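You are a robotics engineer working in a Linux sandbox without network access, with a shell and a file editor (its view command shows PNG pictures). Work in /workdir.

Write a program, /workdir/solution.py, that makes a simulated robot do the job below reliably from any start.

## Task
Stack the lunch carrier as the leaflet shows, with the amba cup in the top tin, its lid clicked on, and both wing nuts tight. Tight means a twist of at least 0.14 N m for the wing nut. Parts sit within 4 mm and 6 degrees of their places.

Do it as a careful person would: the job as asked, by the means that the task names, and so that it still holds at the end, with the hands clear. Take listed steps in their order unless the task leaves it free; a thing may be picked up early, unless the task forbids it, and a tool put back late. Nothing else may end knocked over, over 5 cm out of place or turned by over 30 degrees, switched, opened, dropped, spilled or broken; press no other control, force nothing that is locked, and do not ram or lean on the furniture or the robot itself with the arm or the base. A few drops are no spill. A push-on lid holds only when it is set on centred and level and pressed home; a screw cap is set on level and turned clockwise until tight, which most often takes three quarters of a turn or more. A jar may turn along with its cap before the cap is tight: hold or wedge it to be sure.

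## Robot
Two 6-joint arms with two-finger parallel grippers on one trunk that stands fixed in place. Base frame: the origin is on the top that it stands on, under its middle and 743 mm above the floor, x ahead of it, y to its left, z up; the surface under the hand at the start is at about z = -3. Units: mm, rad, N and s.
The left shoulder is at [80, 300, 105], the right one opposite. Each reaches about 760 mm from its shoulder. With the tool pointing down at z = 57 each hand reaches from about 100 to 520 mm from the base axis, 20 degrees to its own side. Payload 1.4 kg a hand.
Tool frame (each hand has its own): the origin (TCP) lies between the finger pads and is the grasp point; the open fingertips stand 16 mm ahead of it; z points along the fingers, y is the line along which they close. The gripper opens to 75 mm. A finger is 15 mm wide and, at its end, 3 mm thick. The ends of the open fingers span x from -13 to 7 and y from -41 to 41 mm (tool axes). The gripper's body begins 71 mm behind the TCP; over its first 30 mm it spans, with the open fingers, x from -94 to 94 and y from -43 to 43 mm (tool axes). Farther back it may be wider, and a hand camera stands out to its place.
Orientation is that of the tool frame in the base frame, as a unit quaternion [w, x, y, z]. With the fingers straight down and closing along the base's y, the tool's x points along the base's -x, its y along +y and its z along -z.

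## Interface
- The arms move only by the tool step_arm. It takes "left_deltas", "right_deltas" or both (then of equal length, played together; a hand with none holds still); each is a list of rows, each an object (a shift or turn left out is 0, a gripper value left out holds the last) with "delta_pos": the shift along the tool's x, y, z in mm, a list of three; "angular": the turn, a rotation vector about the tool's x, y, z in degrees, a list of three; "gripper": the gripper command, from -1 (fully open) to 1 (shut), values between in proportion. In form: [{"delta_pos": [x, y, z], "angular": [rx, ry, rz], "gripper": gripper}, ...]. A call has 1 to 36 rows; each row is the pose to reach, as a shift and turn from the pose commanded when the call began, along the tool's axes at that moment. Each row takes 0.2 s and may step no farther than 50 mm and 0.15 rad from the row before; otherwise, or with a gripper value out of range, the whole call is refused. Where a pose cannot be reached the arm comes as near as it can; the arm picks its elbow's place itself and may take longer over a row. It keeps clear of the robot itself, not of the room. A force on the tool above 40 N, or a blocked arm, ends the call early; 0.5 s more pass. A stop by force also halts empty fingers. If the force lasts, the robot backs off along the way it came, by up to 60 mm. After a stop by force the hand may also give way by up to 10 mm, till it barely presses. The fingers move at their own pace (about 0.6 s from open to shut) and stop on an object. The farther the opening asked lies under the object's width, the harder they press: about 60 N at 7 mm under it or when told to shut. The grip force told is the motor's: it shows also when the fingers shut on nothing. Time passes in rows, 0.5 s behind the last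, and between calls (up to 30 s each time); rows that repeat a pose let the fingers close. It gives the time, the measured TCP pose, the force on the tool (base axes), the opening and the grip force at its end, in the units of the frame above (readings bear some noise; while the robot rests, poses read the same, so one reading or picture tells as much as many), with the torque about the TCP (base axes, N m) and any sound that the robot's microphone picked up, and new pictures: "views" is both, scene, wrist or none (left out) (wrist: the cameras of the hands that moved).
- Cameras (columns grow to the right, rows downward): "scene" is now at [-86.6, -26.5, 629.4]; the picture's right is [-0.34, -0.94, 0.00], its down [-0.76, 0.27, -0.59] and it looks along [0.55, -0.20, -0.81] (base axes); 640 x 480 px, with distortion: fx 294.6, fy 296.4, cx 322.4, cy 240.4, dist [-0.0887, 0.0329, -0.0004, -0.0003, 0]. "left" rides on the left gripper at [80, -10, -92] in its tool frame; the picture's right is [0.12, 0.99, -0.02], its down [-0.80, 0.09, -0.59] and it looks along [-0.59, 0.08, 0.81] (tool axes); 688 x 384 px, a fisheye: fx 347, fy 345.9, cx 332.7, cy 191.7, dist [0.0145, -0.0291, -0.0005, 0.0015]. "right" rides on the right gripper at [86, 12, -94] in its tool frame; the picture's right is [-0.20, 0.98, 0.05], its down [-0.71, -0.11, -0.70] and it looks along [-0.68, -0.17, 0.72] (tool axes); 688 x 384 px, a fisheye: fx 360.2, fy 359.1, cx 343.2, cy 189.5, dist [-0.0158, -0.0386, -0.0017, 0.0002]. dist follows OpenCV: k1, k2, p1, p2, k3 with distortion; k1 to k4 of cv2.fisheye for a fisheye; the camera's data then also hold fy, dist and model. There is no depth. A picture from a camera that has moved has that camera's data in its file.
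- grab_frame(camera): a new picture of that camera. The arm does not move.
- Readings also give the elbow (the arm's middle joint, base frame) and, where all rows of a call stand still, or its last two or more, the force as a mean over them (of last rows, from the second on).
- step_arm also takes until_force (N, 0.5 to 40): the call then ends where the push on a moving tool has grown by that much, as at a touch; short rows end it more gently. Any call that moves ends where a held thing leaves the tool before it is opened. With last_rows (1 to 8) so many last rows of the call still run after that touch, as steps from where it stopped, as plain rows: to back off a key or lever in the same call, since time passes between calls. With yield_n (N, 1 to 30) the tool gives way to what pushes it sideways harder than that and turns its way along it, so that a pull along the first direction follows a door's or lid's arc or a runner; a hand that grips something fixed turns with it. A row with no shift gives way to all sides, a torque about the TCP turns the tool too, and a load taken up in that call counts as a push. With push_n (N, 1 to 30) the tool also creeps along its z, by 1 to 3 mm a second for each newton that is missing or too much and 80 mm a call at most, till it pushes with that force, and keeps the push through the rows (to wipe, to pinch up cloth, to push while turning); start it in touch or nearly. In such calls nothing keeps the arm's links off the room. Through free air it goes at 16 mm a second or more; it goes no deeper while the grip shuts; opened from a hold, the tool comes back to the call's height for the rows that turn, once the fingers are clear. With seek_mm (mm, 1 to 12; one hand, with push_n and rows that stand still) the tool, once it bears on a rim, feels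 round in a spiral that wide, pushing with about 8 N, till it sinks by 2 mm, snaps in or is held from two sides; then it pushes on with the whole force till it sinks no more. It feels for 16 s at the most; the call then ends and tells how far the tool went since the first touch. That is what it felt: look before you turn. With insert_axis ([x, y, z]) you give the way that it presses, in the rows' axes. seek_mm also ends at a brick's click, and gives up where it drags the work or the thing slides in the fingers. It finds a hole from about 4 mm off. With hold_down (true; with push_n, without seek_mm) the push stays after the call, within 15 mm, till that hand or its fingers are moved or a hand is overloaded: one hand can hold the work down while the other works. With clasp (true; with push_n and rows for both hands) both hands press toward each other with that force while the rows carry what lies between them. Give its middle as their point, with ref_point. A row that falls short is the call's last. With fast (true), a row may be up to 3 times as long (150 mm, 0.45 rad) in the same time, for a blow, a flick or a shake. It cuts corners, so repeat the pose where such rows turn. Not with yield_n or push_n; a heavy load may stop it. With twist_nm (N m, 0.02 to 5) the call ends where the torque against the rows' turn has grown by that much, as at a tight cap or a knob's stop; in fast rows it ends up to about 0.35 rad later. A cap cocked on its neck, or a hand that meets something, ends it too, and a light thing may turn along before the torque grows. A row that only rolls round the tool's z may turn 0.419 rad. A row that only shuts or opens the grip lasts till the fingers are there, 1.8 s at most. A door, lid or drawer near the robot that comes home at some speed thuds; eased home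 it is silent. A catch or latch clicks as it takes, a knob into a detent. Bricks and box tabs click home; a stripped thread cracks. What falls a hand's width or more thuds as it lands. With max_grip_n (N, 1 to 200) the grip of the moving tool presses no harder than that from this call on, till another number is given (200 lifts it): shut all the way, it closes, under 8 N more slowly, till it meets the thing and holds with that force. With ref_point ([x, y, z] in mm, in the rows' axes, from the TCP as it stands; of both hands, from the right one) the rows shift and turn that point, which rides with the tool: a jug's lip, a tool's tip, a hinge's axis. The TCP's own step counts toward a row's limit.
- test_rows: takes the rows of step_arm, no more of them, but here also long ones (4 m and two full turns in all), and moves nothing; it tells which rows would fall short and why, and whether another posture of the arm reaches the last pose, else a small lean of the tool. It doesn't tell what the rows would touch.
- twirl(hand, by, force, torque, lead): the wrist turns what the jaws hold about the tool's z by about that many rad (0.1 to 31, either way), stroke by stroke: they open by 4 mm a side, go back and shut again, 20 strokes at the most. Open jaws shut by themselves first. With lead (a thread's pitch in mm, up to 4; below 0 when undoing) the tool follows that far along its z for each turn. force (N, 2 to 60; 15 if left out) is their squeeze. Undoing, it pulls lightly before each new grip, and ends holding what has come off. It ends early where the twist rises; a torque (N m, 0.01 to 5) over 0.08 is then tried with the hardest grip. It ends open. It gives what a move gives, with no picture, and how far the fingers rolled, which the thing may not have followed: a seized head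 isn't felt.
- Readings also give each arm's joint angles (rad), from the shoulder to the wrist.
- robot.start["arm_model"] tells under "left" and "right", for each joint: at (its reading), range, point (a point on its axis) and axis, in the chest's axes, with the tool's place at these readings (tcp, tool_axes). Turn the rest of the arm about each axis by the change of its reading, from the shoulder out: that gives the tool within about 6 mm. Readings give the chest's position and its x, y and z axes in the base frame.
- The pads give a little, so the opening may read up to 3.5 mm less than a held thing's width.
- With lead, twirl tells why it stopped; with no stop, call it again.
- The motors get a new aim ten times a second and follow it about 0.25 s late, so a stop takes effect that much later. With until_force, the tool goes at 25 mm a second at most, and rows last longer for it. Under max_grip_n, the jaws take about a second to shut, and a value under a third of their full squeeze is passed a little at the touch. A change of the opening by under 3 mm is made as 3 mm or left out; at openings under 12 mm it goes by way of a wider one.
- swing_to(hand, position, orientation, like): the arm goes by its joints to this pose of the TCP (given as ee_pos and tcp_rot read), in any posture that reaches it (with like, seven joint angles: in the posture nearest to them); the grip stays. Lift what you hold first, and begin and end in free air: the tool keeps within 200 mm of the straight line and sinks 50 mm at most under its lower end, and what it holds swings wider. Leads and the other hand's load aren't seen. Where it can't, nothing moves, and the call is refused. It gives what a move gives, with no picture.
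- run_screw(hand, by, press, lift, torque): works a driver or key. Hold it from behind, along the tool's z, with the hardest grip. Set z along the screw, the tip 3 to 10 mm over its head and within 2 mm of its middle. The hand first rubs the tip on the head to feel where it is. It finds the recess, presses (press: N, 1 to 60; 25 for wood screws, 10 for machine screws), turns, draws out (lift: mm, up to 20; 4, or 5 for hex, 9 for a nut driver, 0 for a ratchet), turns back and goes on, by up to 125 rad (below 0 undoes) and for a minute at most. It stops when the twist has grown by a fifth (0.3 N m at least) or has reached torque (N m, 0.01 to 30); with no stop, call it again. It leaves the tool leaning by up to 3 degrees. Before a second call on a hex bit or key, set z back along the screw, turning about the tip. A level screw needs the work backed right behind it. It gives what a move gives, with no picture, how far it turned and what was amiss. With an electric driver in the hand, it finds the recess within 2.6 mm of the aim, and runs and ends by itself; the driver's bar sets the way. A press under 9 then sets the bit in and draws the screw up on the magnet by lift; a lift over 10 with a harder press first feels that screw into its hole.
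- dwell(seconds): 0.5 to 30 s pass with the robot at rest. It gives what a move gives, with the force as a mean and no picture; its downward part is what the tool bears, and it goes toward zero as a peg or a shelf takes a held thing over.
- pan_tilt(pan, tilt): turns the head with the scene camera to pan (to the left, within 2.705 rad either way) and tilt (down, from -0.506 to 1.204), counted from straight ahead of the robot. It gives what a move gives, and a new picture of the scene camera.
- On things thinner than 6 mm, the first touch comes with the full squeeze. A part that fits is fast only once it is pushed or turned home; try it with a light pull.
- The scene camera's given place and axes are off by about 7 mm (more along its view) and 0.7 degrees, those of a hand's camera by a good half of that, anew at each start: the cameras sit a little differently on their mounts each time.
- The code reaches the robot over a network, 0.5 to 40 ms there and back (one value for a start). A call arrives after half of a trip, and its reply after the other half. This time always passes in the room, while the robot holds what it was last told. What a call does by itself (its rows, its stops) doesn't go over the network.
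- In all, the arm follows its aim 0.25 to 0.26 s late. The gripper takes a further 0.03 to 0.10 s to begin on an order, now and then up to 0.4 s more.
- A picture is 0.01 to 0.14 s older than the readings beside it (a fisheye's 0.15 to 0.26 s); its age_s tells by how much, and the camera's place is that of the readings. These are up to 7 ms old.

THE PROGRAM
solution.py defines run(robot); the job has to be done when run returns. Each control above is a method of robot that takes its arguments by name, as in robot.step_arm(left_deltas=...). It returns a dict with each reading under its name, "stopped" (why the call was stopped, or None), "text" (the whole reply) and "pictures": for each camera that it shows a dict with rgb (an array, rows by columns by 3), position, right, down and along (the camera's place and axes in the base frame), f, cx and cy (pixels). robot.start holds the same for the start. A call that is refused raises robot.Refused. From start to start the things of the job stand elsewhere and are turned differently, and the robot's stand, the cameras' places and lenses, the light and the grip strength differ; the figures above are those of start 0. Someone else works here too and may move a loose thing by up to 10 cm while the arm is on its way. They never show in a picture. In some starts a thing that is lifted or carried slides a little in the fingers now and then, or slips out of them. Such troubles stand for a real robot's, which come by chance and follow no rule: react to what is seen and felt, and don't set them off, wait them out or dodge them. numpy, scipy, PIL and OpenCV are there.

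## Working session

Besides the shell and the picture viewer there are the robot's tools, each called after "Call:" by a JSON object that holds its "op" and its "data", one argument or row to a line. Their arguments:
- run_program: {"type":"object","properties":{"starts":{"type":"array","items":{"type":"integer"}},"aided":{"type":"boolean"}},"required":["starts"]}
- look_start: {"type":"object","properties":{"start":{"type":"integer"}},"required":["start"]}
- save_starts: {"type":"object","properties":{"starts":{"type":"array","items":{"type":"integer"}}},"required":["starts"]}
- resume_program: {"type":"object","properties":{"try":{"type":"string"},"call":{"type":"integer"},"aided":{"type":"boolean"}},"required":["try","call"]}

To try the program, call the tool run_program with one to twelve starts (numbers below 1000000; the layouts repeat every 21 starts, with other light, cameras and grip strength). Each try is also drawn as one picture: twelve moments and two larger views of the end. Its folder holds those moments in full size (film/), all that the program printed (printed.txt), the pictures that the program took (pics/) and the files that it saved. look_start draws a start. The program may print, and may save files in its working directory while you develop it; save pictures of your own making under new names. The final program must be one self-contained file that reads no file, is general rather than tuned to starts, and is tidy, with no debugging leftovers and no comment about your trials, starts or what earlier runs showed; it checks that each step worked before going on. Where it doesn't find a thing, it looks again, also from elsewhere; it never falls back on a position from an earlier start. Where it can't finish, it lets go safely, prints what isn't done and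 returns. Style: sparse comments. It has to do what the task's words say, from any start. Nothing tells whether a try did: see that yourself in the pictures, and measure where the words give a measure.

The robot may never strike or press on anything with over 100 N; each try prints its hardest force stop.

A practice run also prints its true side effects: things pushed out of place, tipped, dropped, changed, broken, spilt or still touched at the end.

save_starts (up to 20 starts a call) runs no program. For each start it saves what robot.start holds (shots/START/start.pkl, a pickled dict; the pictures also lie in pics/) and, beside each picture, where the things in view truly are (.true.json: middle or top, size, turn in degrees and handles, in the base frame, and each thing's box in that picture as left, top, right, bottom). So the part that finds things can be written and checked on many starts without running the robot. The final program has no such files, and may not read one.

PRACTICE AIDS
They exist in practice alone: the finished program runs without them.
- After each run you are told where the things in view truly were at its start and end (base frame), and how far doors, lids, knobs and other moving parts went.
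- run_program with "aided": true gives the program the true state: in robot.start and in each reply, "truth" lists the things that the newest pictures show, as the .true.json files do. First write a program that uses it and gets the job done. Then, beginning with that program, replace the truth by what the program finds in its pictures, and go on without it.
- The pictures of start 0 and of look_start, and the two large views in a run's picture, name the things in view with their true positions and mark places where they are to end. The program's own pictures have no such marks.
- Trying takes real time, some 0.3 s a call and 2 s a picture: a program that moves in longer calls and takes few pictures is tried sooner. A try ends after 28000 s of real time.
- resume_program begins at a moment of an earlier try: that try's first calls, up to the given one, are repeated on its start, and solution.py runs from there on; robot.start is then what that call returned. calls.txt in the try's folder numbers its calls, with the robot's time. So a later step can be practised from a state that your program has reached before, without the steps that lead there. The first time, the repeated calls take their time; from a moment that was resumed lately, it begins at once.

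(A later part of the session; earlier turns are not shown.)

```bash
cd /workdir/src; cat 7_grips.py 8_handling.py
```

```text
# Grips

BEST_GRIP = 33
SWEET_SPOT = np.array([320.0, 0.0])


class Grip:
    """Tool poses on a part, as (way of holding, turn by which the part looks the same)."""

    def __init__(self, ways, turns, width, spare, force, seat_turns=None):
        self.place, self.axes, self.depth, self.cost = (np.array(column, float) for column in zip(*ways))
        self.turns, self.seat_turns = (spun(np.arange(n) * 2 * np.pi / n) for n in (turns, seat_turns or turns))
        self.width, self.spare, self.force = width, spare, force

    def tools(self, scale, seated=False):
        return (self.seat_turns if seated else self.turns) @ (pose(self.place * scale, self.axes) @ raised(-self.depth))[:, None]


def round_grip(z, width, force, most_lean):
    ways = [((0, 0, z), aim(0, lean), 11, 4 * abs(lean - 0.32) + 40 * max(lean - most_lean, 0))
            for lean in np.linspace(-0.44, 0.84, 17)]
    return Grip(ways, 24, width, 18, force)


TIN_GRIP = Grip([(rot(2, side * angle) @ (0, side * TIN_RADIUS, 42), aim(side * angle, lean), 10, 6 * abs(lean - 0.5))
                 for side in (1, -1) for angle in np.arange(-1.0, 1.05, 0.2) for lean in np.arange(0.35, 1.05, 0.13)],
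                2, 3, 22, 200)
BY_THE_WINGS = [((0, 0, WING_Z), aim(np.pi / 2, side * lean), 12.5, 3 * abs(lean - 1.45))
                for side in (1, -1) for lean in np.arange(0.4, 2.35, 0.1)]
BY_THE_ENDS = [((0, 0, 10), rot(0, -np.pi / 2) @ aim(side + slant, lean), 12.5, 4 + 4 * abs(slant) + lean)
               for side in (0, np.pi) for slant in np.linspace(-0.8, 0.8, 5) for lean in np.linspace(0, 0.76, 7)]
NUT_GRIP = Grip(BY_THE_WINGS + BY_THE_ENDS, 2, 32, 16, 40, 36)
GRIPS = {
    "frame": Grip([((ROD_X, 0, z), aim(heading, lean), 4, abs(lean - 1.2) + z / 100) for z in (85, 130, 175)
                   for heading in (1.3, 1.6, 1.9, -1.3, -1.6, -1.9) for lean in (1.05, 1.2, 1.35)], 2, 5.6, 34, 200),
    **dict.fromkeys(TINS, TIN_GRIP), **dict.fromkeys(NUTS, NUT_GRIP),
    "cup": round_grip(20, 42, 25, 0.52), "cap": round_grip(7.5, 49, 20, 0.5), "lid": round_grip(23, 25, 200, 1),
    "handle": Grip([((0, 0, GRIP_Z), rot(1, tilt) @ aim(np.pi / 2, lean), 6, 3 * abs(lean - 0.6) + 4 * abs(tilt))
                    for lean in np.arange(0.2, 1.0, 0.1) for tilt in np.linspace(-0.4, 0.4, 5)], 2, 16, 24, 200),
}
EAR_GRIP = Grip([((-ROD_X, 0, PLATE_TOP + level * TIN_PITCH + EAR_Z), aim(heading, lean), 10,
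                  4 * abs(heading) + 4 * abs(lean - 1.2) + level)
                 for level in (2, 3) for heading in np.linspace(-0.3, 0.3, 5) for lean in np.arange(0.9, 1.5, 0.1)],
                1, 23, 22, 200)

Seat = namedtuple("Seat", "base x z entry")
SEATS = {  # on which part each one ends, where, and the height at which it first meets its guide
    **{name: Seat("frame", 0, PLATE_TOP + i * TIN_PITCH, ROD_TOP - EAR_Z + EAR_HALF) for i, name in enumerate(TINS)},
    "cup": Seat("cream", 0, 7, 14), "cap": Seat("cup", 0, 21, 27), "lid": Seat("cream", 0, 41, 46),
    "handle": Seat("frame", 0, 203, ROD_TOP),
    NUTS[0]: Seat("frame", ROD_X, 214.5, ROD_TOP), NUTS[1]: Seat("frame", -ROD_X, 214.5, ROD_TOP),
}

# Finding, taking and setting down

SKIM = 5.5
CAMERA_TO_TIPS = np.array([-0.6, 0, 0.8])


def count_alike(tools, others, mm, rad):
    return sum((norm(tools[..., :3, 3] - other[:3, 3]) < mm) & ((tools * other)[..., :3, :3].sum((-1, -2)) > 3 - rad ** 2)
               for other in others)


def intrusion(hand, tools):
    """How far the wrist comes into the room that the other arm needs for watching."""
    wrist = (tools @ pose(WRIST_IN_TOOL))[..., :2, 3]
    return np.maximum(300 - norm(wrist - arm_base(OTHER[hand])[:2]), 0)


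def flat_view(tools):
    """From 0 to 1: how nearly the hand's camera looks along the table, which makes distances hard to judge."""
    return np.interp(tools[..., 2, :3] @ CAMERA_TO_TIPS, (-0.55, -0.2), (0, 1))


class Handler:
    def __init__(self, robot):
        self.rig = Rig(robot)
        self.world, self.space = self.rig.world, self.rig.space
        self.failed, self.barred, self.graze = [], {hand: [] for hand in SIDE}, 0

    def sweep(self, pans=(-1.15, -0.4, 0.4, 1.15), tilt=0.95):
        """Look over the table with the head; tells how well each part was seen at best."""
        views = [self.rig.gaze(pan, tilt) for pan in pans]
        self.space.find_board()
        self.space.widen()
        return {name: max(view[name] for view in views) for name in PARTS}

    def survey(self):
        """Look over the table with the arms in three places, as they hide much of it; then seek what is missing."""
        rig = self.rig
        self.sweep()
        for hand in SIDE:
            rig.anchor(hand)
            rig.look(hand)
        for place in (lifted, parked):
            for hand in SIDE:
                with suppress(Trouble):
                    rig.travel(hand, place(hand))
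                rig.look(hand)
            self.sweep()
        for name in ("block", "frame", *SEATS):
            self.world.place_block()
            with suppress(Trouble):
                if name not in self.world.parent:
                    self.search(name)
                elif name in SMALL:
                    self.confirm(name)
                elif name == "block":
                    self.lies_there(name)

    def inspect(self, point, distance, elevation=(0.75, 1.45), sights=()):
        hand = nearer_hand(point)
        self.rig.park(OTHER[hand])
        self.rig.go_and_see(hand, point, distance, elevation, sights)
        return self.rig.look(hand)

    def lies_there(self, name):
        """Look at a loose part from close by, and from other sides while it shows only faintly."""
        world, sights, seen = self.world, [], 0
        for far in (200, 170, 240):
            point = world.pose(name)[:3, 3]
            seen = 0.6 * seen + self.inspect(point, far, sights=sights)[name]
            world.judge_rest(name)
            if seen > 1.2 or sights and seen < 0.3:
                break
            sights.append(point - world.camera(nearer_hand(point))[:3, 3])
        return seen > 1.2

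    def search(self, name):
        """Find a loose part anew: with the head, else with the hands from where it was last seen outward."""
        world = self.world
        last = world.pose(name)[:2, 3] if name in world.parent else np.array([300.0, 0.0])
        self.rig.park_both()
        world.forget(name)
        for pan, tilt in self.space.rng.uniform((-0.3, 0.7), (0.3, 1.1), (3, 2)):
            if self.sweep(np.linspace(-1.3, 1.3, 5) + pan, tilt)[name] > 1.5 and name not in SMALL:
                return
            if name in world.parent:
                break
        spots = np.mgrid[130:600:190, -700:701:200].reshape(2, -1).T
        spots = spots[self.space.distance(np.c_[spots, np.full(len(spots), 400)]) > 0]
        spots = [last, *spots[np.argsort(norm(spots - last))]]
        for _ in range(40):
            if not spots:
                break
            guessed = name in world.parent
            with suppress(Trouble):
                if not guessed:
                    self.inspect(np.r_[spots.pop(0), world.table], 280)
                elif self.lies_there(name):
                    return
            if guessed:
                world.forget(name)
        raise Trouble("the %s is nowhere to be seen" % name)

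    def confirm(self, name):
        """Take a close look at a small loose part, and seek it if it is not there."""
        self.world.doubt(name, on_table(8, 0.4))
        with suppress(NoWay):
            if not self.lies_there(name):
                self.search(name)

    def opening(self, name):
        return GRIPS[name].width * self.world.scale + GRIPS[name].spare

    def holds(self, name, hand):
        width = GRIPS[name].width * self.world.scale
        return (8 if name in NUTS else max(width - 6, 0.7)) < self.world.gap[hand] < width + 4

    def hidden(self, name, hand, place, tools):
        """Whether other things hide a small part at this place from the hand's camera."""
        sights = np.linspace(apply(place, 9 * UP), (tools @ self.world.mount[hand])[..., :3, 3], 20)[1:]
        return name in SMALL and self.space.distance(sights, (name,), table=False).min(0) < 2

    def grip_scores(self, name, hand, place, rise=12, seated=False):
        """How good each grip is with the part at this place and up to so much higher; below zero where it will not do."""
        tools = place @ GRIPS[name].tools(self.world.scale, seated)
        away = ik(OTHER[hand], parked(OTHER[hand]))
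        lifts = np.linspace(0, rise, int(rise / 50) + 2)
        under = ("cap",) if name in NUTS and self.world.on_cap(apply(place, 8 * UP)) else ()
        room = np.min([joint_room(self.world.joints(hand, raised(lift) @ tools)) for lift in lifts], 0)
        score = np.where(room > 0.07, BEST_GRIP + 30 * np.minimum(room - 0.3, 0) - GRIPS[name].cost[:, None], -1e3)
        for lift in (*lifts, rise + 35):
            ok = score > 0
            clear = self.space.fits(hand, raised(lift) @ tools[ok], 0.03, gap=self.opening(name), skip=under,
                                    moved={name: place}, other=away)
            score[ok] += np.clip(clear - 8, -12, 0) / (3 if lift else 1.5) - 1e3 * (clear < -self.graze) * (lift <= rise)
        ok = score > 0
        if seated:
            score[ok] -= intrusion(hand, tools[ok]) / 25
        else:
            score[ok] -= 6 * self.hidden(name, hand, place, tools[ok] @ raised(-15))
            score[ok] *= 1 - 0.35 * (name in NUTS) * flat_view(tools[ok])
        return score

    def rise(self, name):
        """How far the part has to rise to come free."""
        return 12 + (self.world.parent[name] != "table" and (SEATS[name].entry - SEATS[name].z) * self.world.scale + 8)

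    def wing_height(self, name):
        return apply(self.world.pose(name), WING_Z * UP)[2] - self.world.table

    def take_scores(self, name, hand):
        place = self.world.pose(name)
        if name in NUTS:
            place = raised(max(6.5 - self.wing_height(name), 0)) @ place
        tools = place @ GRIPS[name].tools(self.world.scale)
        return (self.grip_scores(name, hand, place, self.rise(name))
                - 3 * count_alike(tools, self.failed, 25, 0.4) - 1e3 * count_alike(tools, self.barred[hand], 12, 0.2))

    def at_hand(self, name, least=0):
        return any(self.take_scores(name, hand).max() > least for hand in SIDE)

    def close_in(self, hand, target, cameras):
        rig, world = self.rig, self.world
        if norm((target() - world.pose(hand))[:3, 3]) > 35:
            raise Trouble("things lie otherwise than expected")
        rig.slide(hand, target(), 5, learn=True)
        for _ in range(4):
            rig.look(*cameras)
            step = step_between(world.pose(hand) @ raised(12), target() @ raised(12))
            if norm(step[:3]) < 1.8:
                break
            rig.nudge(hand, step, apply(world.pose(hand), 12 * UP), spread(1, 0.03))

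    def approach(self, name, hand, tool):
        """From where to come to a grip: along the fingers, which keeps the part in view, or else more from above."""
        ways = np.linspace(-tool[:3, 2], UP, 4)
        ways = np.vstack([ways, ways[1] + ring(0.5, 0, 9)[1:]])
        path = pose(np.multiply.outer((15, 30, 45), ways)) @ tool
        clear = np.minimum((self.space.fits(hand, path, 0.03, gap=self.opening(name)).T - (0, 3, 6)).min(-1), 8)
        hidden = self.hidden(name, hand, self.world.pose(name), path[-1])
        return ways[(clear - 3 * norm(ways - ways[0]) - 6 * hidden).argmax()]

    def skimming(self, name, tool):
        """The grip on a lying nut, just clear of the table, on which fingertips stick, and nearer the hub in a flat view."""
        world, axis = self.world, self.world.pose(name)[:3, 2]
        lift = world.table + SKIM - apply(tool, ((-7, 0, 16), (7, 0, 16)))[:, 2].min()
        inward = 7 * flat_view(tool) * min(axis @ tool[:3, :3] @ CAMERA_TO_TIPS, 0)
        return pose(lift * UP + inward * axis * (1, 1, 0)) @ tool

    def pick(self, name, hand, grip):
        rig, world = self.rig, self.world
        planned, rise, loose = world.pose(name) @ grip, self.rise(name), world.parent[name] == "table"
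        flat = name in NUTS and self.wing_height(name) < 11.5

        def target():
            tools = world.pose(name) @ GRIPS[name].turns @ grip
            tool = tools[norm(step_between(planned, tools)[:, 3:]).argmin()]
            return self.skimming(name, tool) if flat else tool

        rig.park(OTHER[hand])
        if not rig.reaches(hand, planned):
            self.barred[hand].append(planned)
            raise Barred("the arm would meet the robot")
        self.failed.append(planned)
        way = self.approach(name, hand, planned)
        rig.travel(hand, pose(45 * way) @ planned, self.opening(name))
        least = 1.5 if PARTS[name].lines else 0.6
        for height in (22, 10, 0):
            world.doubt(name, on_table(4, 0.05) / (1 if height == 22 else 3))
            if name == "frame":
                rig.face(target()[:3, 3])
            seen = rig.look(hand)[name]
            world.judge_rest(name)
            change = step_between(planned, target())
            if seen < least and height == 22 and not self.hidden(name, hand, world.pose(name), world.pose(hand)):
                raise (Lost if loose else Trouble)("the %s is not to be seen" % name)
            if norm(change[:3]) > 25 or norm(change[3:]) > 0.35:
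                raise Trouble("the %s lies otherwise than expected" % name)
            if height:
                rig.slide(hand, pose(height * way) @ target())
        self.close_in(hand, target, (hand,))
        if flat:
            rig.slide(hand, raised(-SKIM) @ target(), 2)
        rig.jaws(hand, 0, max_grip_n=GRIPS[name].force)
        if not self.holds(name, hand):
            rig.jaws(hand, self.opening(name))
            world.doubt(name, on_table(8, 0.3))
            raise Trouble("the fingers missed the %s" % name)
        world.attach(name, hand, spread(3, 0.06))
        rig.look(hand)
        self.failed.pop()
        rig.withdraw(hand, UP, max(rise, 40))
        self.look_at_load(name, hand)
        self.check_hold(name, hand)

    def look_at_load(self, name, hand):
        """See how the part lies in the fingers now. The frame may slide along its rod, which only the head can see."""
        self.world.doubt(name, spread(1.2, 0.035))
        self.rig.look(hand)
        if name == "frame":
            self.world.doubt_height(name, 25)
            self.rig.face(self.world.pose(name)[:3, 3])

    def check_hold(self, name, hand):
        if not self.holds(name, hand):
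            raise Trouble("the %s slipped" % name)

    def best_turn(self, name, hand, place, turns, lifts):
        """The turn of the held part at which the arm has most room at this place."""
        tools = place @ turns @ self.world.relative(hand, name)
        room = np.min([joint_room(self.world.joints(hand, raised(lift) @ tools)) for lift in lifts], 0)
        away = ik(OTHER[hand], parked(OTHER[hand]))
        low, high = (self.space.fits(hand, raised(lift) @ tools, 0.03, gap=self.opening(name), cargo=False, other=away)
                     for lift in (0, lifts[-1]))
        score = np.minimum(low, 12) + np.minimum(high, 30) / 3 + 40 * np.minimum(room, 0.3) - 1e3 * (room < 0.03)
        if score.max() < -3:
            raise Trouble("no room to set the %s down" % name)
        return turns[(score - intrusion(hand, tools) / 25 - 1e3 * (score < -3)).argmax()]

    def bring(self, name, hand, place, **options):
        return self.rig.slide(hand, place @ self.world.relative(hand, name), **options)

    def release(self, name, hand, parent):
        rig, world = self.rig, self.world
        world.attach(name, parent, spread(2, 0.03))
        rig.follow(hand, world.q[hand][None])
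        rig.jaws(hand, self.opening(name) - 4)

    def lower(self, name, hand, place):
        """Bring the held part down on the table; tells whether it got there."""
        rig, world = self.rig, self.world
        rig.travel(hand, raised(25) @ place @ world.relative(hand, name))
        for height in (10, -2):
            self.look_at_load(name, hand)
            try:
                self.bring(name, hand, raised(height) @ place, mm=max(height, 4))
            except NoWay:
                rig.withdraw(hand, -UP, 13)
        self.look_at_load(name, hand)
        return apply(world.pose(name), PARTS[name].shell)[:, 2].min() < world.table + 10 or not self.holds(name, hand)

    def leave(self, name, hand):
        self.release(name, hand, "table")
        self.world.settle(name, 4, 0.1)
        self.rig.withdraw(hand, -self.world.pose(hand)[:3, 2] if name == "frame" else UP)
        self.rig.look(hand)

    def free_places(self, name, centre, count):
        """Resting poses with room round them, at random but mostly near the centre."""
        world, space, part = self.world, self.space, PARTS[name]
        spots = centre + space.rng.normal(size=(5000, 2)) * np.linspace(4, 17, 5000)[:, None] ** 2
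        bases = np.min([norm(spots - arm_base(hand)[:2]) for hand in SIDE], 0)
        spots = spots[((spots > (140, space.bench[0])) & (spots < (520, space.bench[1]))).all(-1) & (bases > 200)]
        yaws = space.rng.uniform(-np.pi, np.pi, len(spots))
        places = pose(np.c_[spots, np.full(len(spots), world.table)], rot(2, yaws))
        footprint = np.unique(apply(part.rest, part.shell * world.scale) * (1, 1, 0), axis=0)
        for height in (8, EAR_Z):
            outline = apply(raised(height) @ places, footprint)
            places = places[space.distance(outline, (name,), table=False).min(-1) > 30]
        return places[:count] @ part.rest

    def shift(self, name, places, worth):
        """Carry the part to the best of the places that a hand can bring it to."""
        take = {hand: self.take_scores(name, hand) for hand in SIDE}
        best = 0.0, None
        for i in np.argsort(worth)[::-1]:
            if worth[i] + 2 * BEST_GRIP < best[0]:
                break
            for hand in (hand for hand in SIDE if take[hand].max() > 0):
                scores = take[hand] + self.grip_scores(name, hand, places[i]).max(-1)[:, None] + worth[i]
                if scores.max() > best[0]:
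                    best = scores.max(), (hand, np.unravel_index(scores.argmax(), scores.shape), places[i])
        if not best[1]:
            raise Lost("there is no way to move the %s" % name)
        hand, grip, place = best[1]
        self.pick(name, hand, GRIPS[name].tools(self.world.scale)[grip])
        if not self.lower(name, hand, place @ self.best_turn(name, hand, place, GRIPS[name].turns, (0, 25))):
            self.rig.withdraw(hand, UP)
            raise Trouble("the %s does not come down on the table" % name)
        self.leave(name, hand)

    def drag(self, name):
        """Draw a low part that no grip reaches into the open, with shut fingertips behind it."""
        rig, world = self.rig, self.world
        hand, behind = nearer_hand(world.pose(name)[:3, 3]), 18 if name in NUTS else 36

        def spot():
            return apply(world.pose(name), 8 * UP) * (1, 1, 0) + (world.table + 4) * UP

        out = (spot() - arm_base(hand)) * (1, 1, 0)
        pulls = np.vstack([ring(length, 0, 17)[1:] for length in (90, 55, 30)])
        gain = np.array([self.grip_scores(name, hand, pose(pull) @ world.pose(name)).max() for pull in pulls])
        if norm(out) > 620:
            gain = np.where(pulls @ out < -0.9 * norm(out) * norm(pulls), np.maximum(gain, 1) + 30 * (name == "cap"), gain)
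        useful = np.nonzero((gain > 0) & (np.abs(spot() + pulls)[:, 1] < max(abs(spot()[1]) + 1, 450)))[0].repeat(1000)
        pulls, gain = pulls[useful], gain[useful]
        swerve, lean, roll = self.space.rng.uniform((-1, 0.1, -1.6), (1, 1.15, 1.6), (len(pulls), 3)).T
        swerve *= 0.3 if norm(out) > 560 else 2
        tips = pose(-behind * pulls / norm(pulls)[:, None], aim(bearing(out) + swerve, lean, roll)) @ raised(-16)
        score = gain + norm(pulls) / 15 + 4 * np.cos(2 * roll) ** 2
        for count, step in enumerate((0 * UP, pulls, pulls * 0.55, pulls * 0.1, 25 * UP)):
            ok = score > 0
            clear = self.space.fits(hand, (pose(spot() + step) @ tips)[ok], 0.06, gap=0, skip=(name,), table=not count)
            score[ok] = (score[ok] + np.minimum(clear, 20) / 3) * (clear > 2 * bool(count))
        if not score.any():
            raise Lost("the %s is out of reach" % name)
        tip, pull = tips[score.argmax()], pulls[score.argmax()]

        def target(above):
            return pose(spot() + above * UP) @ tip

        rig.park(OTHER[hand])
        rig.jaws(hand, 0, max_grip_n=20)
        rig.travel(hand, target(25))
        world.doubt(name, on_table(4, 0.05))
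        if rig.look(hand)[name] < 0.6:
            raise Lost("the %s is not to be seen" % name)
        self.close_in(hand, partial(target, 12), (hand,))
        start = target(-7)
        rig.slide(hand, start, 4)
        rig.slide(hand, pose(pull) @ start, 6, start=start)
        world.lay(name, world.pose(name)[:3, 3] + 0.9 * pull, bearing(world.pose(name)[:3, 0]), 25, 1)
        rig.withdraw(hand, UP)
        self.confirm(name)

    def stage(self, name, later):
        """Move the part to where a hand can take it in a way that suits its seat."""
        if name in SMALL + ("cup",) and not self.at_hand(name):
            return self.drag(name)
        here = self.world.pose(name)[:2, 3]
        places = self.free_places(name, (300, here[1] / 2), 2000)
        places = places[norm(places[:, :2, 3] - SWEET_SPOT) > 190][:80]
        worth = [max((self.grip_scores(name, hand, place).max(-1) + later[hand]).max() for hand in SIDE)
                 for place in places]
        spots = places[:, :2, 3]
        self.shift(name, places, np.maximum(worth, 15 - norm(spots - (300, 0)) / 40) - norm(spots - here) / 150)

    def take(self, name, later):
        """Pick the part up, given each hand's scores at the seat for the ways of holding it. Tells the hand."""
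        fair = max(scores.max() for scores in later.values()) - 5 - len(self.failed)
        later = {hand: np.where(scores > fair, scores, -1e3) for hand, scores in later.items()}
        for moves in range(6):
            scores = np.array([self.take_scores(name, hand) for hand in SIDE])
            if name in NUTS:
                scores[scores < scores.max() - 9 - 4 * moves] = -1e3
            scores += np.array([later[hand] for hand in SIDE])[..., None]
            if scores.max() > 0:
                side, way, spin = np.unravel_index(scores.argmax(), scores.shape)
                hand = list(SIDE)[side]
                self.pick(name, hand, GRIPS[name].tools(self.world.scale)[way, spin])
                return hand
            self.stage(name, later)
        raise Trouble("no grip suits the %s" % name)

    def put_aside(self, name, hand):
        """Set a held part on the table, as near as there is room and as level as its grip allows."""
        world = self.world
        grip, spots = world.relative(hand, name), self.free_places(name, world.pose(name)[:2, 3], 300)
        for tilt in (0, 0.25, -0.25, 0.5, -0.5):
            places = spots @ pose(r=turn(tilt * grip[:3, 1]))
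            places = raised(world.table - apply(places, PARTS[name].shell * world.scale)[..., 2].min(-1)) @ places
            fits = np.min([self.space.fits(hand, raised(lift) @ places @ grip, gap=self.opening(name), cargo=False)
                           for lift in (2, 25)], 0) >= 0
            if fits.any():
                self.lower(name, hand, places[fits.argmax()])
                return self.leave(name, hand)
        raise Trouble("no room to put the %s aside" % name)
```

```bash
cd /workdir/src; cat 9_job.py
```

```text
# The job

def awkwardness(site):
    """Under 4 where both hands can build the carrier and turn its nuts."""
    off = (site[..., :2, 3] - SWEET_SPOT) / (35, 50)
    return (off ** 2).sum(-1) + (wrap(bearing(site[..., :3, 0]) - np.pi / 2, np.pi) / 0.3) ** 2


def levelled(place):
    return pose(place[:3, 3], rot(2, bearing(place[:3, 0])))


class Job(Handler):
    TIGHT = 0.25
    STROKE_GAP = 44

    def __init__(self, robot):
        super().__init__(robot)
        self.twists, self.steadying = {name: [] for name in NUTS}, None

    def upright(self, name):
        return levelled(self.world.pose(name))

    def seat(self, name):
        return pose(np.array([SEATS[name].x, 0, SEATS[name].z]) * self.world.scale)

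    def goal(self, name, above=0.0):
        return levelled(self.world.pose(SEATS[name].base) @ raised(above) @ self.seat(name))

    def entry(self, name):
        return (SEATS[name].entry - SEATS[name].z) * self.world.scale

    def hover(self, name):
        return self.entry(name) + (50 if name in ("cup", "lid") else 20)

    def seat_scores(self, name):
        return {hand: self.grip_scores(name, hand, self.goal(name), self.hover(name), True).max(-1) for hand in SIDE}

    def site_gap(self, name, sites):
        """From the part to the frame standing at these sites, as seen from above."""
        points = apply(inv(sites) @ self.world.pose(name), PARTS[name].shell * self.world.scale)
        return PARTS["frame"].distance(points * (1, 1, 0)).min(-1)

    def crowding(self, site):
        """What lies on this site, or so near that no hand could take it from beside the growing stack."""
        world, names = self.world, []
        with world.supposing():
            world.lay("frame", site[:3, 3], bearing(site[:3, 0]), 1, 0.01)
            for name in ("block", *SEATS):
                if name in world.parent:
                    gap = self.site_gap(name, site)
                    if gap < (40 if name in NUTS else 10) or gap < 150 and name in SEATS and not self.at_hand(name, 18):
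                        names.append(name)
                if name in SEATS:
                    world.put(name, SEATS[name].base, self.seat(name), spread(1, 0.01))
        return names

    def place_frame(self):
        """Have the frame stand between the arms, a rod toward each; make room there if need be."""
        world = self.world
        x, y, yaw = np.mgrid[270:381:22, -80:81:20, 1.12:2.1:0.225].reshape(3, -1)
        bearable = 4
        for _ in range(10):
            sites = pose(np.c_[x, y, np.full(len(x), world.table)], rot(2, yaw))
            sites = sites[awkwardness(sites) < 3.6]
            gaps = {name: self.site_gap(name, sites) for name in world.parent if name != "frame"}
            loose = [name for name in SEATS if name in gaps and self.at_hand(name, 18)]
            costs = awkwardness(sites) + sum(np.interp(gap, (19, 20, 80), (10, 1.5, 0)) * (1 if name in loose else 20)
                                             for name, gap in gaps.items())
            here, best = self.upright("frame"), costs.argmin()
            stays = awkwardness(here) < bearable and "block" not in self.crowding(here)
            in_the_way = self.crowding(here) if stays else [name for name in gaps if gaps[name][best] < 20]
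            in_the_way = [name for name in in_the_way if name in loose]
            if in_the_way:
                self.fetch_away(in_the_way[0])
            elif stays:
                return
            else:
                sites, costs = (table[np.min(list(gaps.values()), 0) >= 20] for table in (sites, costs))
                stops = self.free_places("frame", (SWEET_SPOT + here[:2, 3]) / 2, 150)
                self.shift("frame", np.vstack([sites, stops]), np.r_[200 - 2 * costs, 100 - awkwardness(stops)])
                bearable = min(bearable + 0.7, 6)
                self.rig.park_both()
                if self.rig.face(world.pose("frame")[:3, 3])["frame"] < 1:
                    raise Trouble("the frame is not to be seen")
        raise Trouble("the frame finds no place")

    def fetch_away(self, name):
        self.persist(name, partial(self.stage, name, dict.fromkeys(SIDE, 0)))

    def guides(self, name):
        """The points of a part that have to meet the frame's."""
        if name in TINS + ("handle",):
            z = EAR_Z - EAR_HALF if name in TINS else 0
            return np.array([(ROD_X, 0, z), (-ROD_X, 0, z)]) * self.world.scale
        return np.zeros((1, 3))

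    def offsets(self, name, place):
        guides = self.guides(name)
        return min((apply(self.world.pose(name), guides) - apply(place, ends) for ends in (guides, guides[::-1])),
                   key=np.linalg.norm)

    def sits(self, name):
        off = self.offsets(name, self.goal(name))
        level = self.world.pose(name)[2, 2] > np.cos(0.1)
        return level and norm(off[:, :2]).max() < 4 * len(off) and abs(off[:, 2].mean()) < 3.5

    def watch(self, hand, point, tools, elevation, sights=()):
        """Bring the other hand's camera to bear on the point while this hand passes through the tool poses."""
        helper, world = OTHER[hand], self.world
        postures = world.joints(hand, tools)
        postures = np.vstack([postures[joint_room(postures) > -0.1], world.q[hand]])
        sights = [point - (tools[0] @ world.mount[hand])[:3, 3], *sights]
        with suppress(NoWay):
            self.rig.go_and_see(helper, point, 150, elevation, sights, postures)

    def study(self, name, hand, target, anew=False):
        """Look at the held part over its guides from two sides with the other hand, and leave that hand watching."""
        rig, world, entry, helper = self.rig, self.world, self.entry(name), OTHER[hand]
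        low, high = (0.15, 0.55), (0.75, 1.2)
        sights = [target(0)[:3, 1]] * (len(self.guides(name)) - 1)
        world.doubt("frame", on_table(3, 0.03))
        world.doubt(name, spread(2, 0.04))
        views = [high] if name in ("cup", "cap", "lid") else [low] * 4 if name in NUTS else [high, low]
        for count, elevation in enumerate(views):
            tools = np.array([target(z) for z in (entry + 4, self.hover(name), entry / 2, 0)]) @ world.relative(hand, name)
            point = min(apply(target(entry + 9), self.guides(name)), key=lambda guide: norm(guide - arm_base(helper)))
            if anew or count and name in NUTS:
                sights.append(point - world.camera(helper)[:3, 3])
            self.watch(hand, point, tools, elevation, sights)
            if rig.look(helper)[name] > 0.8 and count:
                break
        rig.look(hand)
        self.check_hold(name, hand)

    def align(self, name, hand, target):
        """Look and nudge until the held part's guides stand over their places; target gives the part's pose."""
        rig, world = self.rig, self.world
        centre = pose(self.guides(name).mean(0))
        tolerance = spread((0.5, 0.5, 1.5), (0.03, 0.03, 0.008 if len(self.guides(name)) > 1 else 0.2))
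        for within in (*np.arange(0.8, 1.4, 0.05), 2, 3, 4):
            world.doubt(name, spread(0.15, 0.003))
            rig.look(hand, OTHER[hand])
            self.check_hold(name, hand)
            off = self.offsets(name, target())
            if norm(off[:, :2]).max() < within and np.abs(off[:, 2]).max() < within + 1.5:
                return
            rig.nudge(hand, step_between(world.pose(name) @ centre, target() @ centre),
                      (world.pose(name) @ centre)[:3, 3], tolerance)
        raise Trouble("the %s does not come over its place" % name)

    def present(self, name, hand):
        """Hold the part just over its guides, in view of both hands. Gives its pose at any height over the seat."""
        rig, world = self.rig, self.world
        entry, start = self.entry(name), self.hover(name)
        spin = self.best_turn(name, hand, self.goal(name), GRIPS[name].seat_turns, (0, entry / 2, start))

        def target(above):
            return self.goal(name, above) @ spin

        for _ in range(3):
            rig.travel(hand, target(start) @ world.relative(hand, name))
            world.doubt("frame", on_table(3, 0.03))
            world.doubt(name, spread(2, 0.04))
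            rig.look("scene", hand)
            self.check_hold(name, hand)
            if norm(self.offsets(name, target(start))).max() < 25:
                break
        self.study(name, hand, target)
        for above in (16, 12, 8):
            self.bring(name, hand, target(entry + above), mm=6, learn=True)
        return target

    def entered(self, name, hand, target, depth):
        self.world.doubt("frame", spread((0.5, 0.5, 0.1), 0.004))
        self.world.doubt(name, spread(0.5, 0.02))
        self.rig.look(hand, OTHER[hand])
        off = self.offsets(name, target(self.entry(name)))
        return off[:, 2].max() < -depth and norm(off[:, :2]).max() < 2 + 2 * len(off)

    def feel_round(self, name, hand, place, radius):
        """Circle and twist a little while bearing lightly on the guides."""
        time = np.arange(33)
        size = np.interp(time, (0, 4, 28, 32), (0.5, 1.5, radius, 0))
        twist = 0.015 * (len(self.guides(name)) - 1) * size * np.sin(0.8 * time)
        places = pose(rot(2, 0.52 * time)[..., 0] * size[:, None]) @ place @ spun(twist)
        self.rig.follow(hand, self.world.joints(hand, places @ self.world.relative(hand, name)))

    def engage(self, name, hand, target, attempt):
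        """Try once to start the held part on its guides; tells whether it went on."""
        entry = self.entry(name)
        inside = max(entry - 7, -2) - min(attempt, 2)
        depth = 0 if name == "lid" else 1.5 if name in NUTS and attempt > 1 else 2.5
        entered = partial(self.entered, name, hand, target, depth)
        self.align(name, hand, partial(target, entry + 4))
        self.bring(name, hand, target(inside), mm=3)
        if not entered():
            self.feel_round(name, hand, target(inside), 2.8 + 1.5 * (attempt % 2))
        if name in NUTS and entered():
            self.study(name, hand, target)
        return entered()

    def insert(self, name, hand):
        rig, world = self.rig, self.world
        target, entry = self.present(name, hand), self.entry(name)
        grip = world.relative(hand, name)
        for attempt in range(7):
            if self.engage(name, hand, target, attempt):
                break
            tool = target(0) @ world.relative(hand, name)
            if (norm(step_between(target(0) @ grip, tool)[3:]) > 0.2
                    and self.space.fits(hand, tool[None], 0.02, cargo=False) < 0):
                raise Trouble("the %s has turned in the fingers" % name)
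            self.bring(name, hand, target(entry + 8), mm=5)
            if attempt % 2:
                self.study(name, hand, target, anew=True)
        else:
            raise Trouble("the %s does not go on" % name)
        for height in [*np.arange(entry - 25, 8, -25), 4, -2]:
            if height < entry - 9:
                self.bring(name, hand, target(height), mm=6)
                world.doubt("frame", spread((1, 1, 0.1), (0.005, 0.005, 0.02)))
                world.doubt(name, spread(0.5, 0.02))
                rig.look(hand, OTHER[hand])
        self.release(name, hand, SEATS[name].base)
        world.settle("frame", 2, 0.02)
        if name in NUTS:
            world.thread(name)
        rig.withdraw(hand, UP)
        rig.look(hand, OTHER[hand])
        if rig.heard("thud"):
            raise Trouble("the %s fell" % name)

    def stack(self, name):
        world = self.world
        if world.parent[name] != SEATS[name].base or not self.sits(name):
            if name == "cap":
                self.clear_cap()
            hand = self.take(name, self.seat_scores(name))
            self.rig.face(self.goal(name)[:3, 3])
            self.rig.sounds = ""
            self.insert(name, hand)
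        if not self.sits(name):
            raise Trouble("the %s does not sit in its place" % name)

    def clear_cap(self):
        """Take away a nut that lies on the cap, or in the way to it."""
        world = self.world
        for nut in (nut for nut in NUTS if world.parent.get(nut) == "table"):
            if world.on_cap(apply(world.pose(nut), 8 * UP)) or world.gap_between(nut, "cap") < 60 and not self.at_hand("cap"):
                self.fetch_away(nut)

    def press_cap(self):
        """Press the middle of the cap with the fingertips, harder and harder until it snaps on."""
        rig, world = self.rig, self.world
        headings, leans = np.arange(24) * np.pi / 12, np.arange(0, 0.8, 0.08)[:, None]
        tips = pose(9.4 * world.scale * UP, aim(headings, leans)) @ pose((-4, 0, -16))
        place = world.pose("cap")[:3, 3]
        hand = min(SIDE, key=lambda hand: norm(world.pose(hand)[:3, 3] - place))
        clear = np.min([self.space.fits(hand, pose(place + lift * UP) @ tips, 0.15, gap=14, skip=("cap", "cup"))
                        for lift in (0, 25)], 0)
        tip = tips[np.unravel_index((np.minimum(clear, 10) - 20 * leans).argmax(), clear.shape)]

        def target(above):
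            return pose(world.pose("cap")[:3, 3] + above * UP) @ tip

        rig.jaws(hand, 14)
        rig.travel(hand, target(25), margin=8)
        rig.look(hand, OTHER[hand])
        self.close_in(hand, partial(target, 5), (hand, OTHER[hand]))
        rig.slide(hand, target(-2), 3)
        for force in (8, 14, 20, 26, 32):
            snapped = rig.heard("snap", "click")
            rig.push(hand, -force * UP)
            if snapped:
                break
        rig.follow(hand, world.q[hand][None])
        rig.withdraw(hand, UP)
        world.doubt("cap", spread(2, 0.05))
        rig.look(hand, OTHER[hand])

    def close_cup(self):
        self.stack("cap")
        self.press_cap()
        if not self.rig.heard("snap", "click"):
            raise Trouble("the cap has not clicked on")

    def strokes(self, name, hand):
        """Grips on a nut by lean and by heading in steps of five degrees, and how far each can be turned."""
        headings, leans = -np.arange(72) * np.pi / 36, np.arange(0.4, 0.9, 0.08)[:, None]
        grips = pose(13 * self.world.scale * UP, aim(headings, leans)) @ raised(-9)
        tools = self.upright(name) @ grips
        clear = self.space.fits(hand, tools, 0.07, gap=self.STROKE_GAP, skip=(name,)) > 1
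        clear &= joint_room(self.world.joints(hand, raised(16) @ tools)) > 0.02
        return grips, np.cumprod([np.roll(clear, -i, 1) for i in range(25)], 0)[1:].sum(0) * np.pi / 36

    def steady(self, name):
        """Hold the carrier by an ear across from the nut, so that it cannot turn along. Tells the free hand."""
        rig, world = self.rig, self.world
        rig.park_both()
        hand = nearer_hand((world.pose("frame") - world.pose(name))[:3, 3])
        grips = spun(np.pi * (SEATS[name].x < 0)) @ EAR_GRIP.tools(world.scale)[:, 0]
        gap = EAR_GRIP.width + EAR_GRIP.spare
        clear = np.min([self.space.fits(hand, self.upright("frame") @ grips @ raised(-back), gap=gap) for back in (0, 45)], 0)
        grip = grips[(np.minimum(clear, 3) - EAR_GRIP.cost - self.space.rng.random(len(grips))).argmax()]

        def target(back):
            return self.upright("frame") @ grip @ raised(-back)

        rig.travel(hand, target(45), gap)
        self.watch(hand, target(-10)[:3, 3], np.array([target(0)]), (0.3, 0.9))
        for back in (22, 10):
            world.doubt("frame", on_table(2, 0.03))
            rig.look(*SIDE)
            rig.slide(hand, target(back))
        self.close_in(hand, partial(target, 0), SIDE)
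        self.steadying = hand
        if not 2 < rig.jaws(hand, 0, max_grip_n=EAR_GRIP.force) < EAR_GRIP.width + 5:
            raise Trouble("the fingers missed the carrier's ear")
        world.doubt("frame", on_table(2, 0.03))
        rig.look(*SIDE)
        rig.go_and_see(OTHER[hand], apply(world.pose(name), 10 * UP), 160, (0.4, 0.8))
        world.doubt(name, spread((0, 0, 1), (0, 0, 0.3)))
        rig.look(OTHER[hand])
        return OTHER[hand]

    def let_go(self):
        hand, self.steadying = self.steadying, None
        if hand:
            self.rig.jaws(hand, EAR_GRIP.width + EAR_GRIP.spare)
            self.rig.withdraw(hand, -self.world.pose(hand)[:3, 2])
            self.world.settle("frame", 3, 0.04)

    def wind(self, name, hand, axis, angle):
        """Turn the gripped nut clockwise, in steps that shorten as the twist grows. Tells whether it came tight."""
        rig, world, twists = self.rig, self.world, self.twists[name]
        start, done, high = inv(axis) @ world.pose(hand), 0.0, 0
        while done < angle - 0.02 or high:
            limit = self.TIGHT + np.clip(np.median([0.09, *twists]), 0.06, 0.14)
            step = np.clip((limit - max([0, *twists[-2:]])) / 0.6, 0.06, 0.45)
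            step = min(step, max(angle - done, 0.04))
            tools = axis @ spun(-np.linspace(done, done + step, int(step / 0.1) + 2)[1:]) @ start
            twists.append(rig.follow(hand, world.joints(hand, tools), rest=3)[hand + "_moment"][2])
            done, high = done + step, (high + 1) * (twists[-1] > limit)
            if high == 2:
                return True
        return False

    def stroke(self, name, hand):
        """Grip the nut across its wings or its hub and turn it on. Tells whether it came tight."""
        rig, world = self.rig, self.world
        grips, sweeps = (table[:, ::18] for table in self.strokes(name, hand))
        best = np.unravel_index((sweeps - 0.02 * np.arange(len(sweeps))[:, None]).argmax(), sweeps.shape)
        if sweeps[best] < 0.15:
            raise Trouble("no room to turn the %s" % name)
        start = raised(16) @ self.upright(name) @ grips[best]
        rig.travel(hand, start, self.STROKE_GAP, margin=5 if norm((start - world.pose(hand))[:3, 3]) < 25 else 15)
        rig.look(hand)
        self.close_in(hand, lambda: self.upright(name) @ grips[best], (hand,))
        axis = self.upright(name)
        try:
            if rig.jaws(hand, 0, max_grip_n=200) < 7:
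                world.doubt(name, spread((0, 0, 1), (0, 0, 0.5)))
                raise Trouble("the fingers missed the %s" % name)
            world.attach(name, hand, spread(1.5, 0.1))
            return self.wind(name, hand, axis, sweeps[best])
        finally:
            world.thread(name)
            rig.follow(hand, world.q[hand][None])
            rig.jaws(hand, self.STROKE_GAP)
            rig.withdraw(hand, UP, 16)
            world.doubt("frame", spread((2, 2, 0.3), (0.008, 0.008, 0.03)))
            rig.look(*SIDE)

    def tighten(self, name):
        """Run the nut down until two fresh grips in a row find it tight, on the handle."""
        if self.world.parent[name] != "frame":
            self.twists[name] = []
            self.stack(name)
        hand, tight = self.steady(name), 0
        for _ in range(45):
            tight = (tight + 1) * self.stroke(name, hand)
            if tight >= 2 and self.world.relative(name, "handle")[2, 3] < 7.5 + tight / 2:
                return self.let_go()
        raise Trouble("the %s does not come tight" % name)

    def recover(self):
        """After trouble: find out what became of a held part, and clear the hands."""
        rig, world = self.rig, self.world
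        self.let_go()
        for hand in SIDE:
            name = world.held(hand)
            off = norm((world.pose(name) - self.goal(name))[:2, 3]) if name in SEATS else np.inf
            if name and self.holds(name, hand):
                if off < 40:
                    rig.withdraw(hand, UP, (self.goal(name, self.entry(name) + 20) - world.pose(name))[2, 3])
                rig.park(OTHER[hand])
                self.put_aside(name, hand)
            elif name:
                if off < 40:
                    yaw = bearing(world.relative(name, SEATS[name].base)[:3, 0])
                    world.put(name, SEATS[name].base, self.seat(name) @ spun(yaw), spread(3, (0.05, 0.05, 0.5)))
                else:
                    world.settle(name, 30, 0.5)
                rig.jaws(hand, self.opening(name) - 4)
                rig.withdraw(hand, -world.pose(hand)[:3, 2] if name == "frame" else UP)
        rig.park_both()
        self.sweep()

    def locate(self, name, trouble):
        """Make sure where the part is, before a step and after trouble with it."""
        world = self.world
        if name in world.parent and world.parent[name] != "table":
            if not trouble or self.twists.get(name):
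                return
            for far, mm in ((160, 2), (220, 10), (190, 25)):
                world.doubt(name, spread((mm, mm, mm / 3 + 1), mm / 80 + 0.03))
                if self.inspect(self.goal(name, 15)[:3, 3], far, (0.6, 1.1))[name] > 0.8:
                    return
        elif name in world.parent and not isinstance(trouble, Lost):
            self.rig.face(world.pose(name)[:3, 3])
            if name in SMALL:
                self.confirm(name)
            return
        self.search(name)

    def persist(self, name, action):
        """Do a step, starting it over from a fresh look where it goes wrong."""
        trouble, self.failed = None, []
        for attempt in range(14):
            self.graze = np.clip(attempt - 3, 0, 5)
            try:
                if trouble:
                    self.recover()
                self.locate(name, trouble)
                for _ in range(20):
                    with suppress(Barred):
                        return action()
                return action()
            except Trouble as error:
                trouble = error
        raise trouble

    def review(self):
        """With the hands clear, see that the carrier stands as built."""
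        self.rig.park_both()
        if self.rig.face(self.goal("handle")[:3, 3])["handle"] < 1:
            raise Trouble("the finished carrier is not to be seen")

    def steps(self):
        yield "finding the parts", self.survey
        yield "standing the frame within reach", partial(self.persist, "frame", self.place_frame)
        for name in SEATS:
            fit = self.close_cup if name == "cap" else partial(self.stack, name)
            yield "fitting the " + name, partial(self.persist, name, fit)
            if name in NUTS:
                yield "tightening the " + name, partial(self.persist, name, partial(self.tighten, name))
        yield "checking the carrier", self.review


def run(robot):
    job = Job(robot)
    steps = dict(job.steps())
    try:
        for title in list(steps):
            steps[title]()
            del steps[title]
        print("The carrier is stacked and both wing nuts are tight.")
    except Exception as trouble:
        print("Stopped: %s. Not done: %s." % (trouble, ", ".join(steps)))
        for _ in range(3):
            with suppress(Trouble, robot.Refused):
                return job.recover()
```

```bash
cd /workdir/dev; cat fake.py | cut -c1-260
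```

```text
"""Planner check with a perfect fake robot: fake.py starts..."""
from h import *
import json,glob,h
def truth(s):
    T={}
    for f in glob.glob('/workdir/shots/%d/pics/*.true.json'%s):
        for t in json.load(open(f))['things']:
            if t['name'] in NAMES: T[NAMES[t['name']],tuple(t['centre'])]=t
    return list(T.values())
ALL=dict.fromkeys(PARTS,3.)
def send(self,hand,postures,gap=None,**k):
    w=self.world;S.tap.n+=1
    if np.isnan(postures).any(): raise Trouble('out of reach')
    if gap is not None:
        f=sys._getframe()
        while gap==0 and f.f_code.co_name not in('pick','stroke','steady','drag'): f=f.f_back
        w.gap[hand]=gap or (GRIPS[f.f_locals['name']].width*w.scale if f.f_code.co_name=='pick' else 20*(f.f_code.co_name!='drag'))
    return {}
def follow(self,hand,postures,rest=2,learn=False,**k):
    w=self.world;send(self,hand,postures,**k);before=w.pose(hand);w.q[hand]=postures[-1];n=w.held(hand)
    if sys._getframe(1).f_code.co_name=='wind':
        a=-step_between(before,w.pose(hand))[5];S.turned[n]+=a;w.local[n]=w.local[n]@raised(-a*.155);return {hand+'_moment':(0,0,.09+.5*max(S.turned[n]-S.seat,0))}
    return {}
Rig.reaches=lambda *a:True;Rig.send=send;Rig.follow=follow;Rig.anchor=lambda s,hd:s.adrift.discard(hd)
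def look(s,*a):
    S.tap.n+=len(a);return ALL
FB=Space.find_board;Rig.look=look;Rig.gaze=lambda s,*a:look(s,1);Rig.push=lambda s,*a:setattr(s,'sounds','snap');Space.find_board=lambda s:0;Handler.search=lambda s,n:0
_rel=Handler.release
def release(s,name,hand,parent):
    _rel(s,name,hand,parent)
    if parent!='table': s.world.local[name][2,3]=s.seat(name)[2,3]
Handler.release=release
_route=Space.route
def route(s,*a,**k):
    try: return _route(s,*a,**k)
    except NoWay:
        d=s.world.detect;s.world.detect=None;pickle.dump((s,a,k),open('/tmp/data/noway_%s_%d.pkl'%(S.out.name.split('start')[1].split('/')[0],S.tap.n),'wb'));s.world.detect=d;raise
Space.route=route
def setup(s):
    class R: start=pickle.load(open('/workdir/shots/%d/start.pkl'%(s%21),'rb'))
    S.tap=types.SimpleNamespace(n=0,t=0,truth=truth(s%21),dump=lambda *a:None);os.makedirs('/tmp/data/fake/999_start%d'%s,exist_ok=True);S.out=open('/tmp/data/fake/999_start%d/trace.txt'%s,'w');S.turned=dict.fromkeys(NUTS,0.);S.seat=5
    job=Job(R);w=job.world;oracle(w,S.tap.truth);oracle(w,S.tap.truth);job.space.rng=np.random.default_rng(s)
    for t in S.tap.truth:
        if 'leaflet' in t['name']:
            Rm=rot(2,np.radians(t['yaw']));c=np.array(t['centre']);Rm=Rm if Rm[:,1]@c>0 else Rm@rot(2,np.pi)
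            B=pose((*(c-Rm[:,1]*t['size'][1]/2)[:2],w.table),Rm);w.board_points=apply(B,np.outer(np.linspace(-.48,.48,50)*t['size'][0],(1,0,0)));FB(job.space)
    return job
if __name__=='__main__':
  for s in map(int,sys.argv[1:]):
    job=setup(s);t0=time.process_time();o=[]
    try:
        for text,action in job.steps():
            name=getattr(action,'args',['frame'])[0];n=S.tap.n;S.trouble=0;action();o.append('%s%d%s'%(name[:2],S.tap.n-n,'!'*S.trouble))
        job.recover()
    except Trouble as e: o.append('FAIL %s'%e)
    except Exception: o.append('FAIL '+' '.join([l for l in traceback.format_exc().split('\n') if l and not l.startswith('    ')][-2:]))
    T=open(S.out.name).read();F=job.world.pose('frame')
    print(s,' '.join(x for x in o if '!' in x or 'FAIL' in x),S.tap.n,'picks',T.count('.pick ')-10,F[:2,3].round(),int(np.degrees(bearing(F[:3,0]))%180),'cpu%d'%(time.process_time()-t0),set(l.split('TROUBLE ')[1] for l in T.split('\n') if 'TROUBLE' in l) or ''
```

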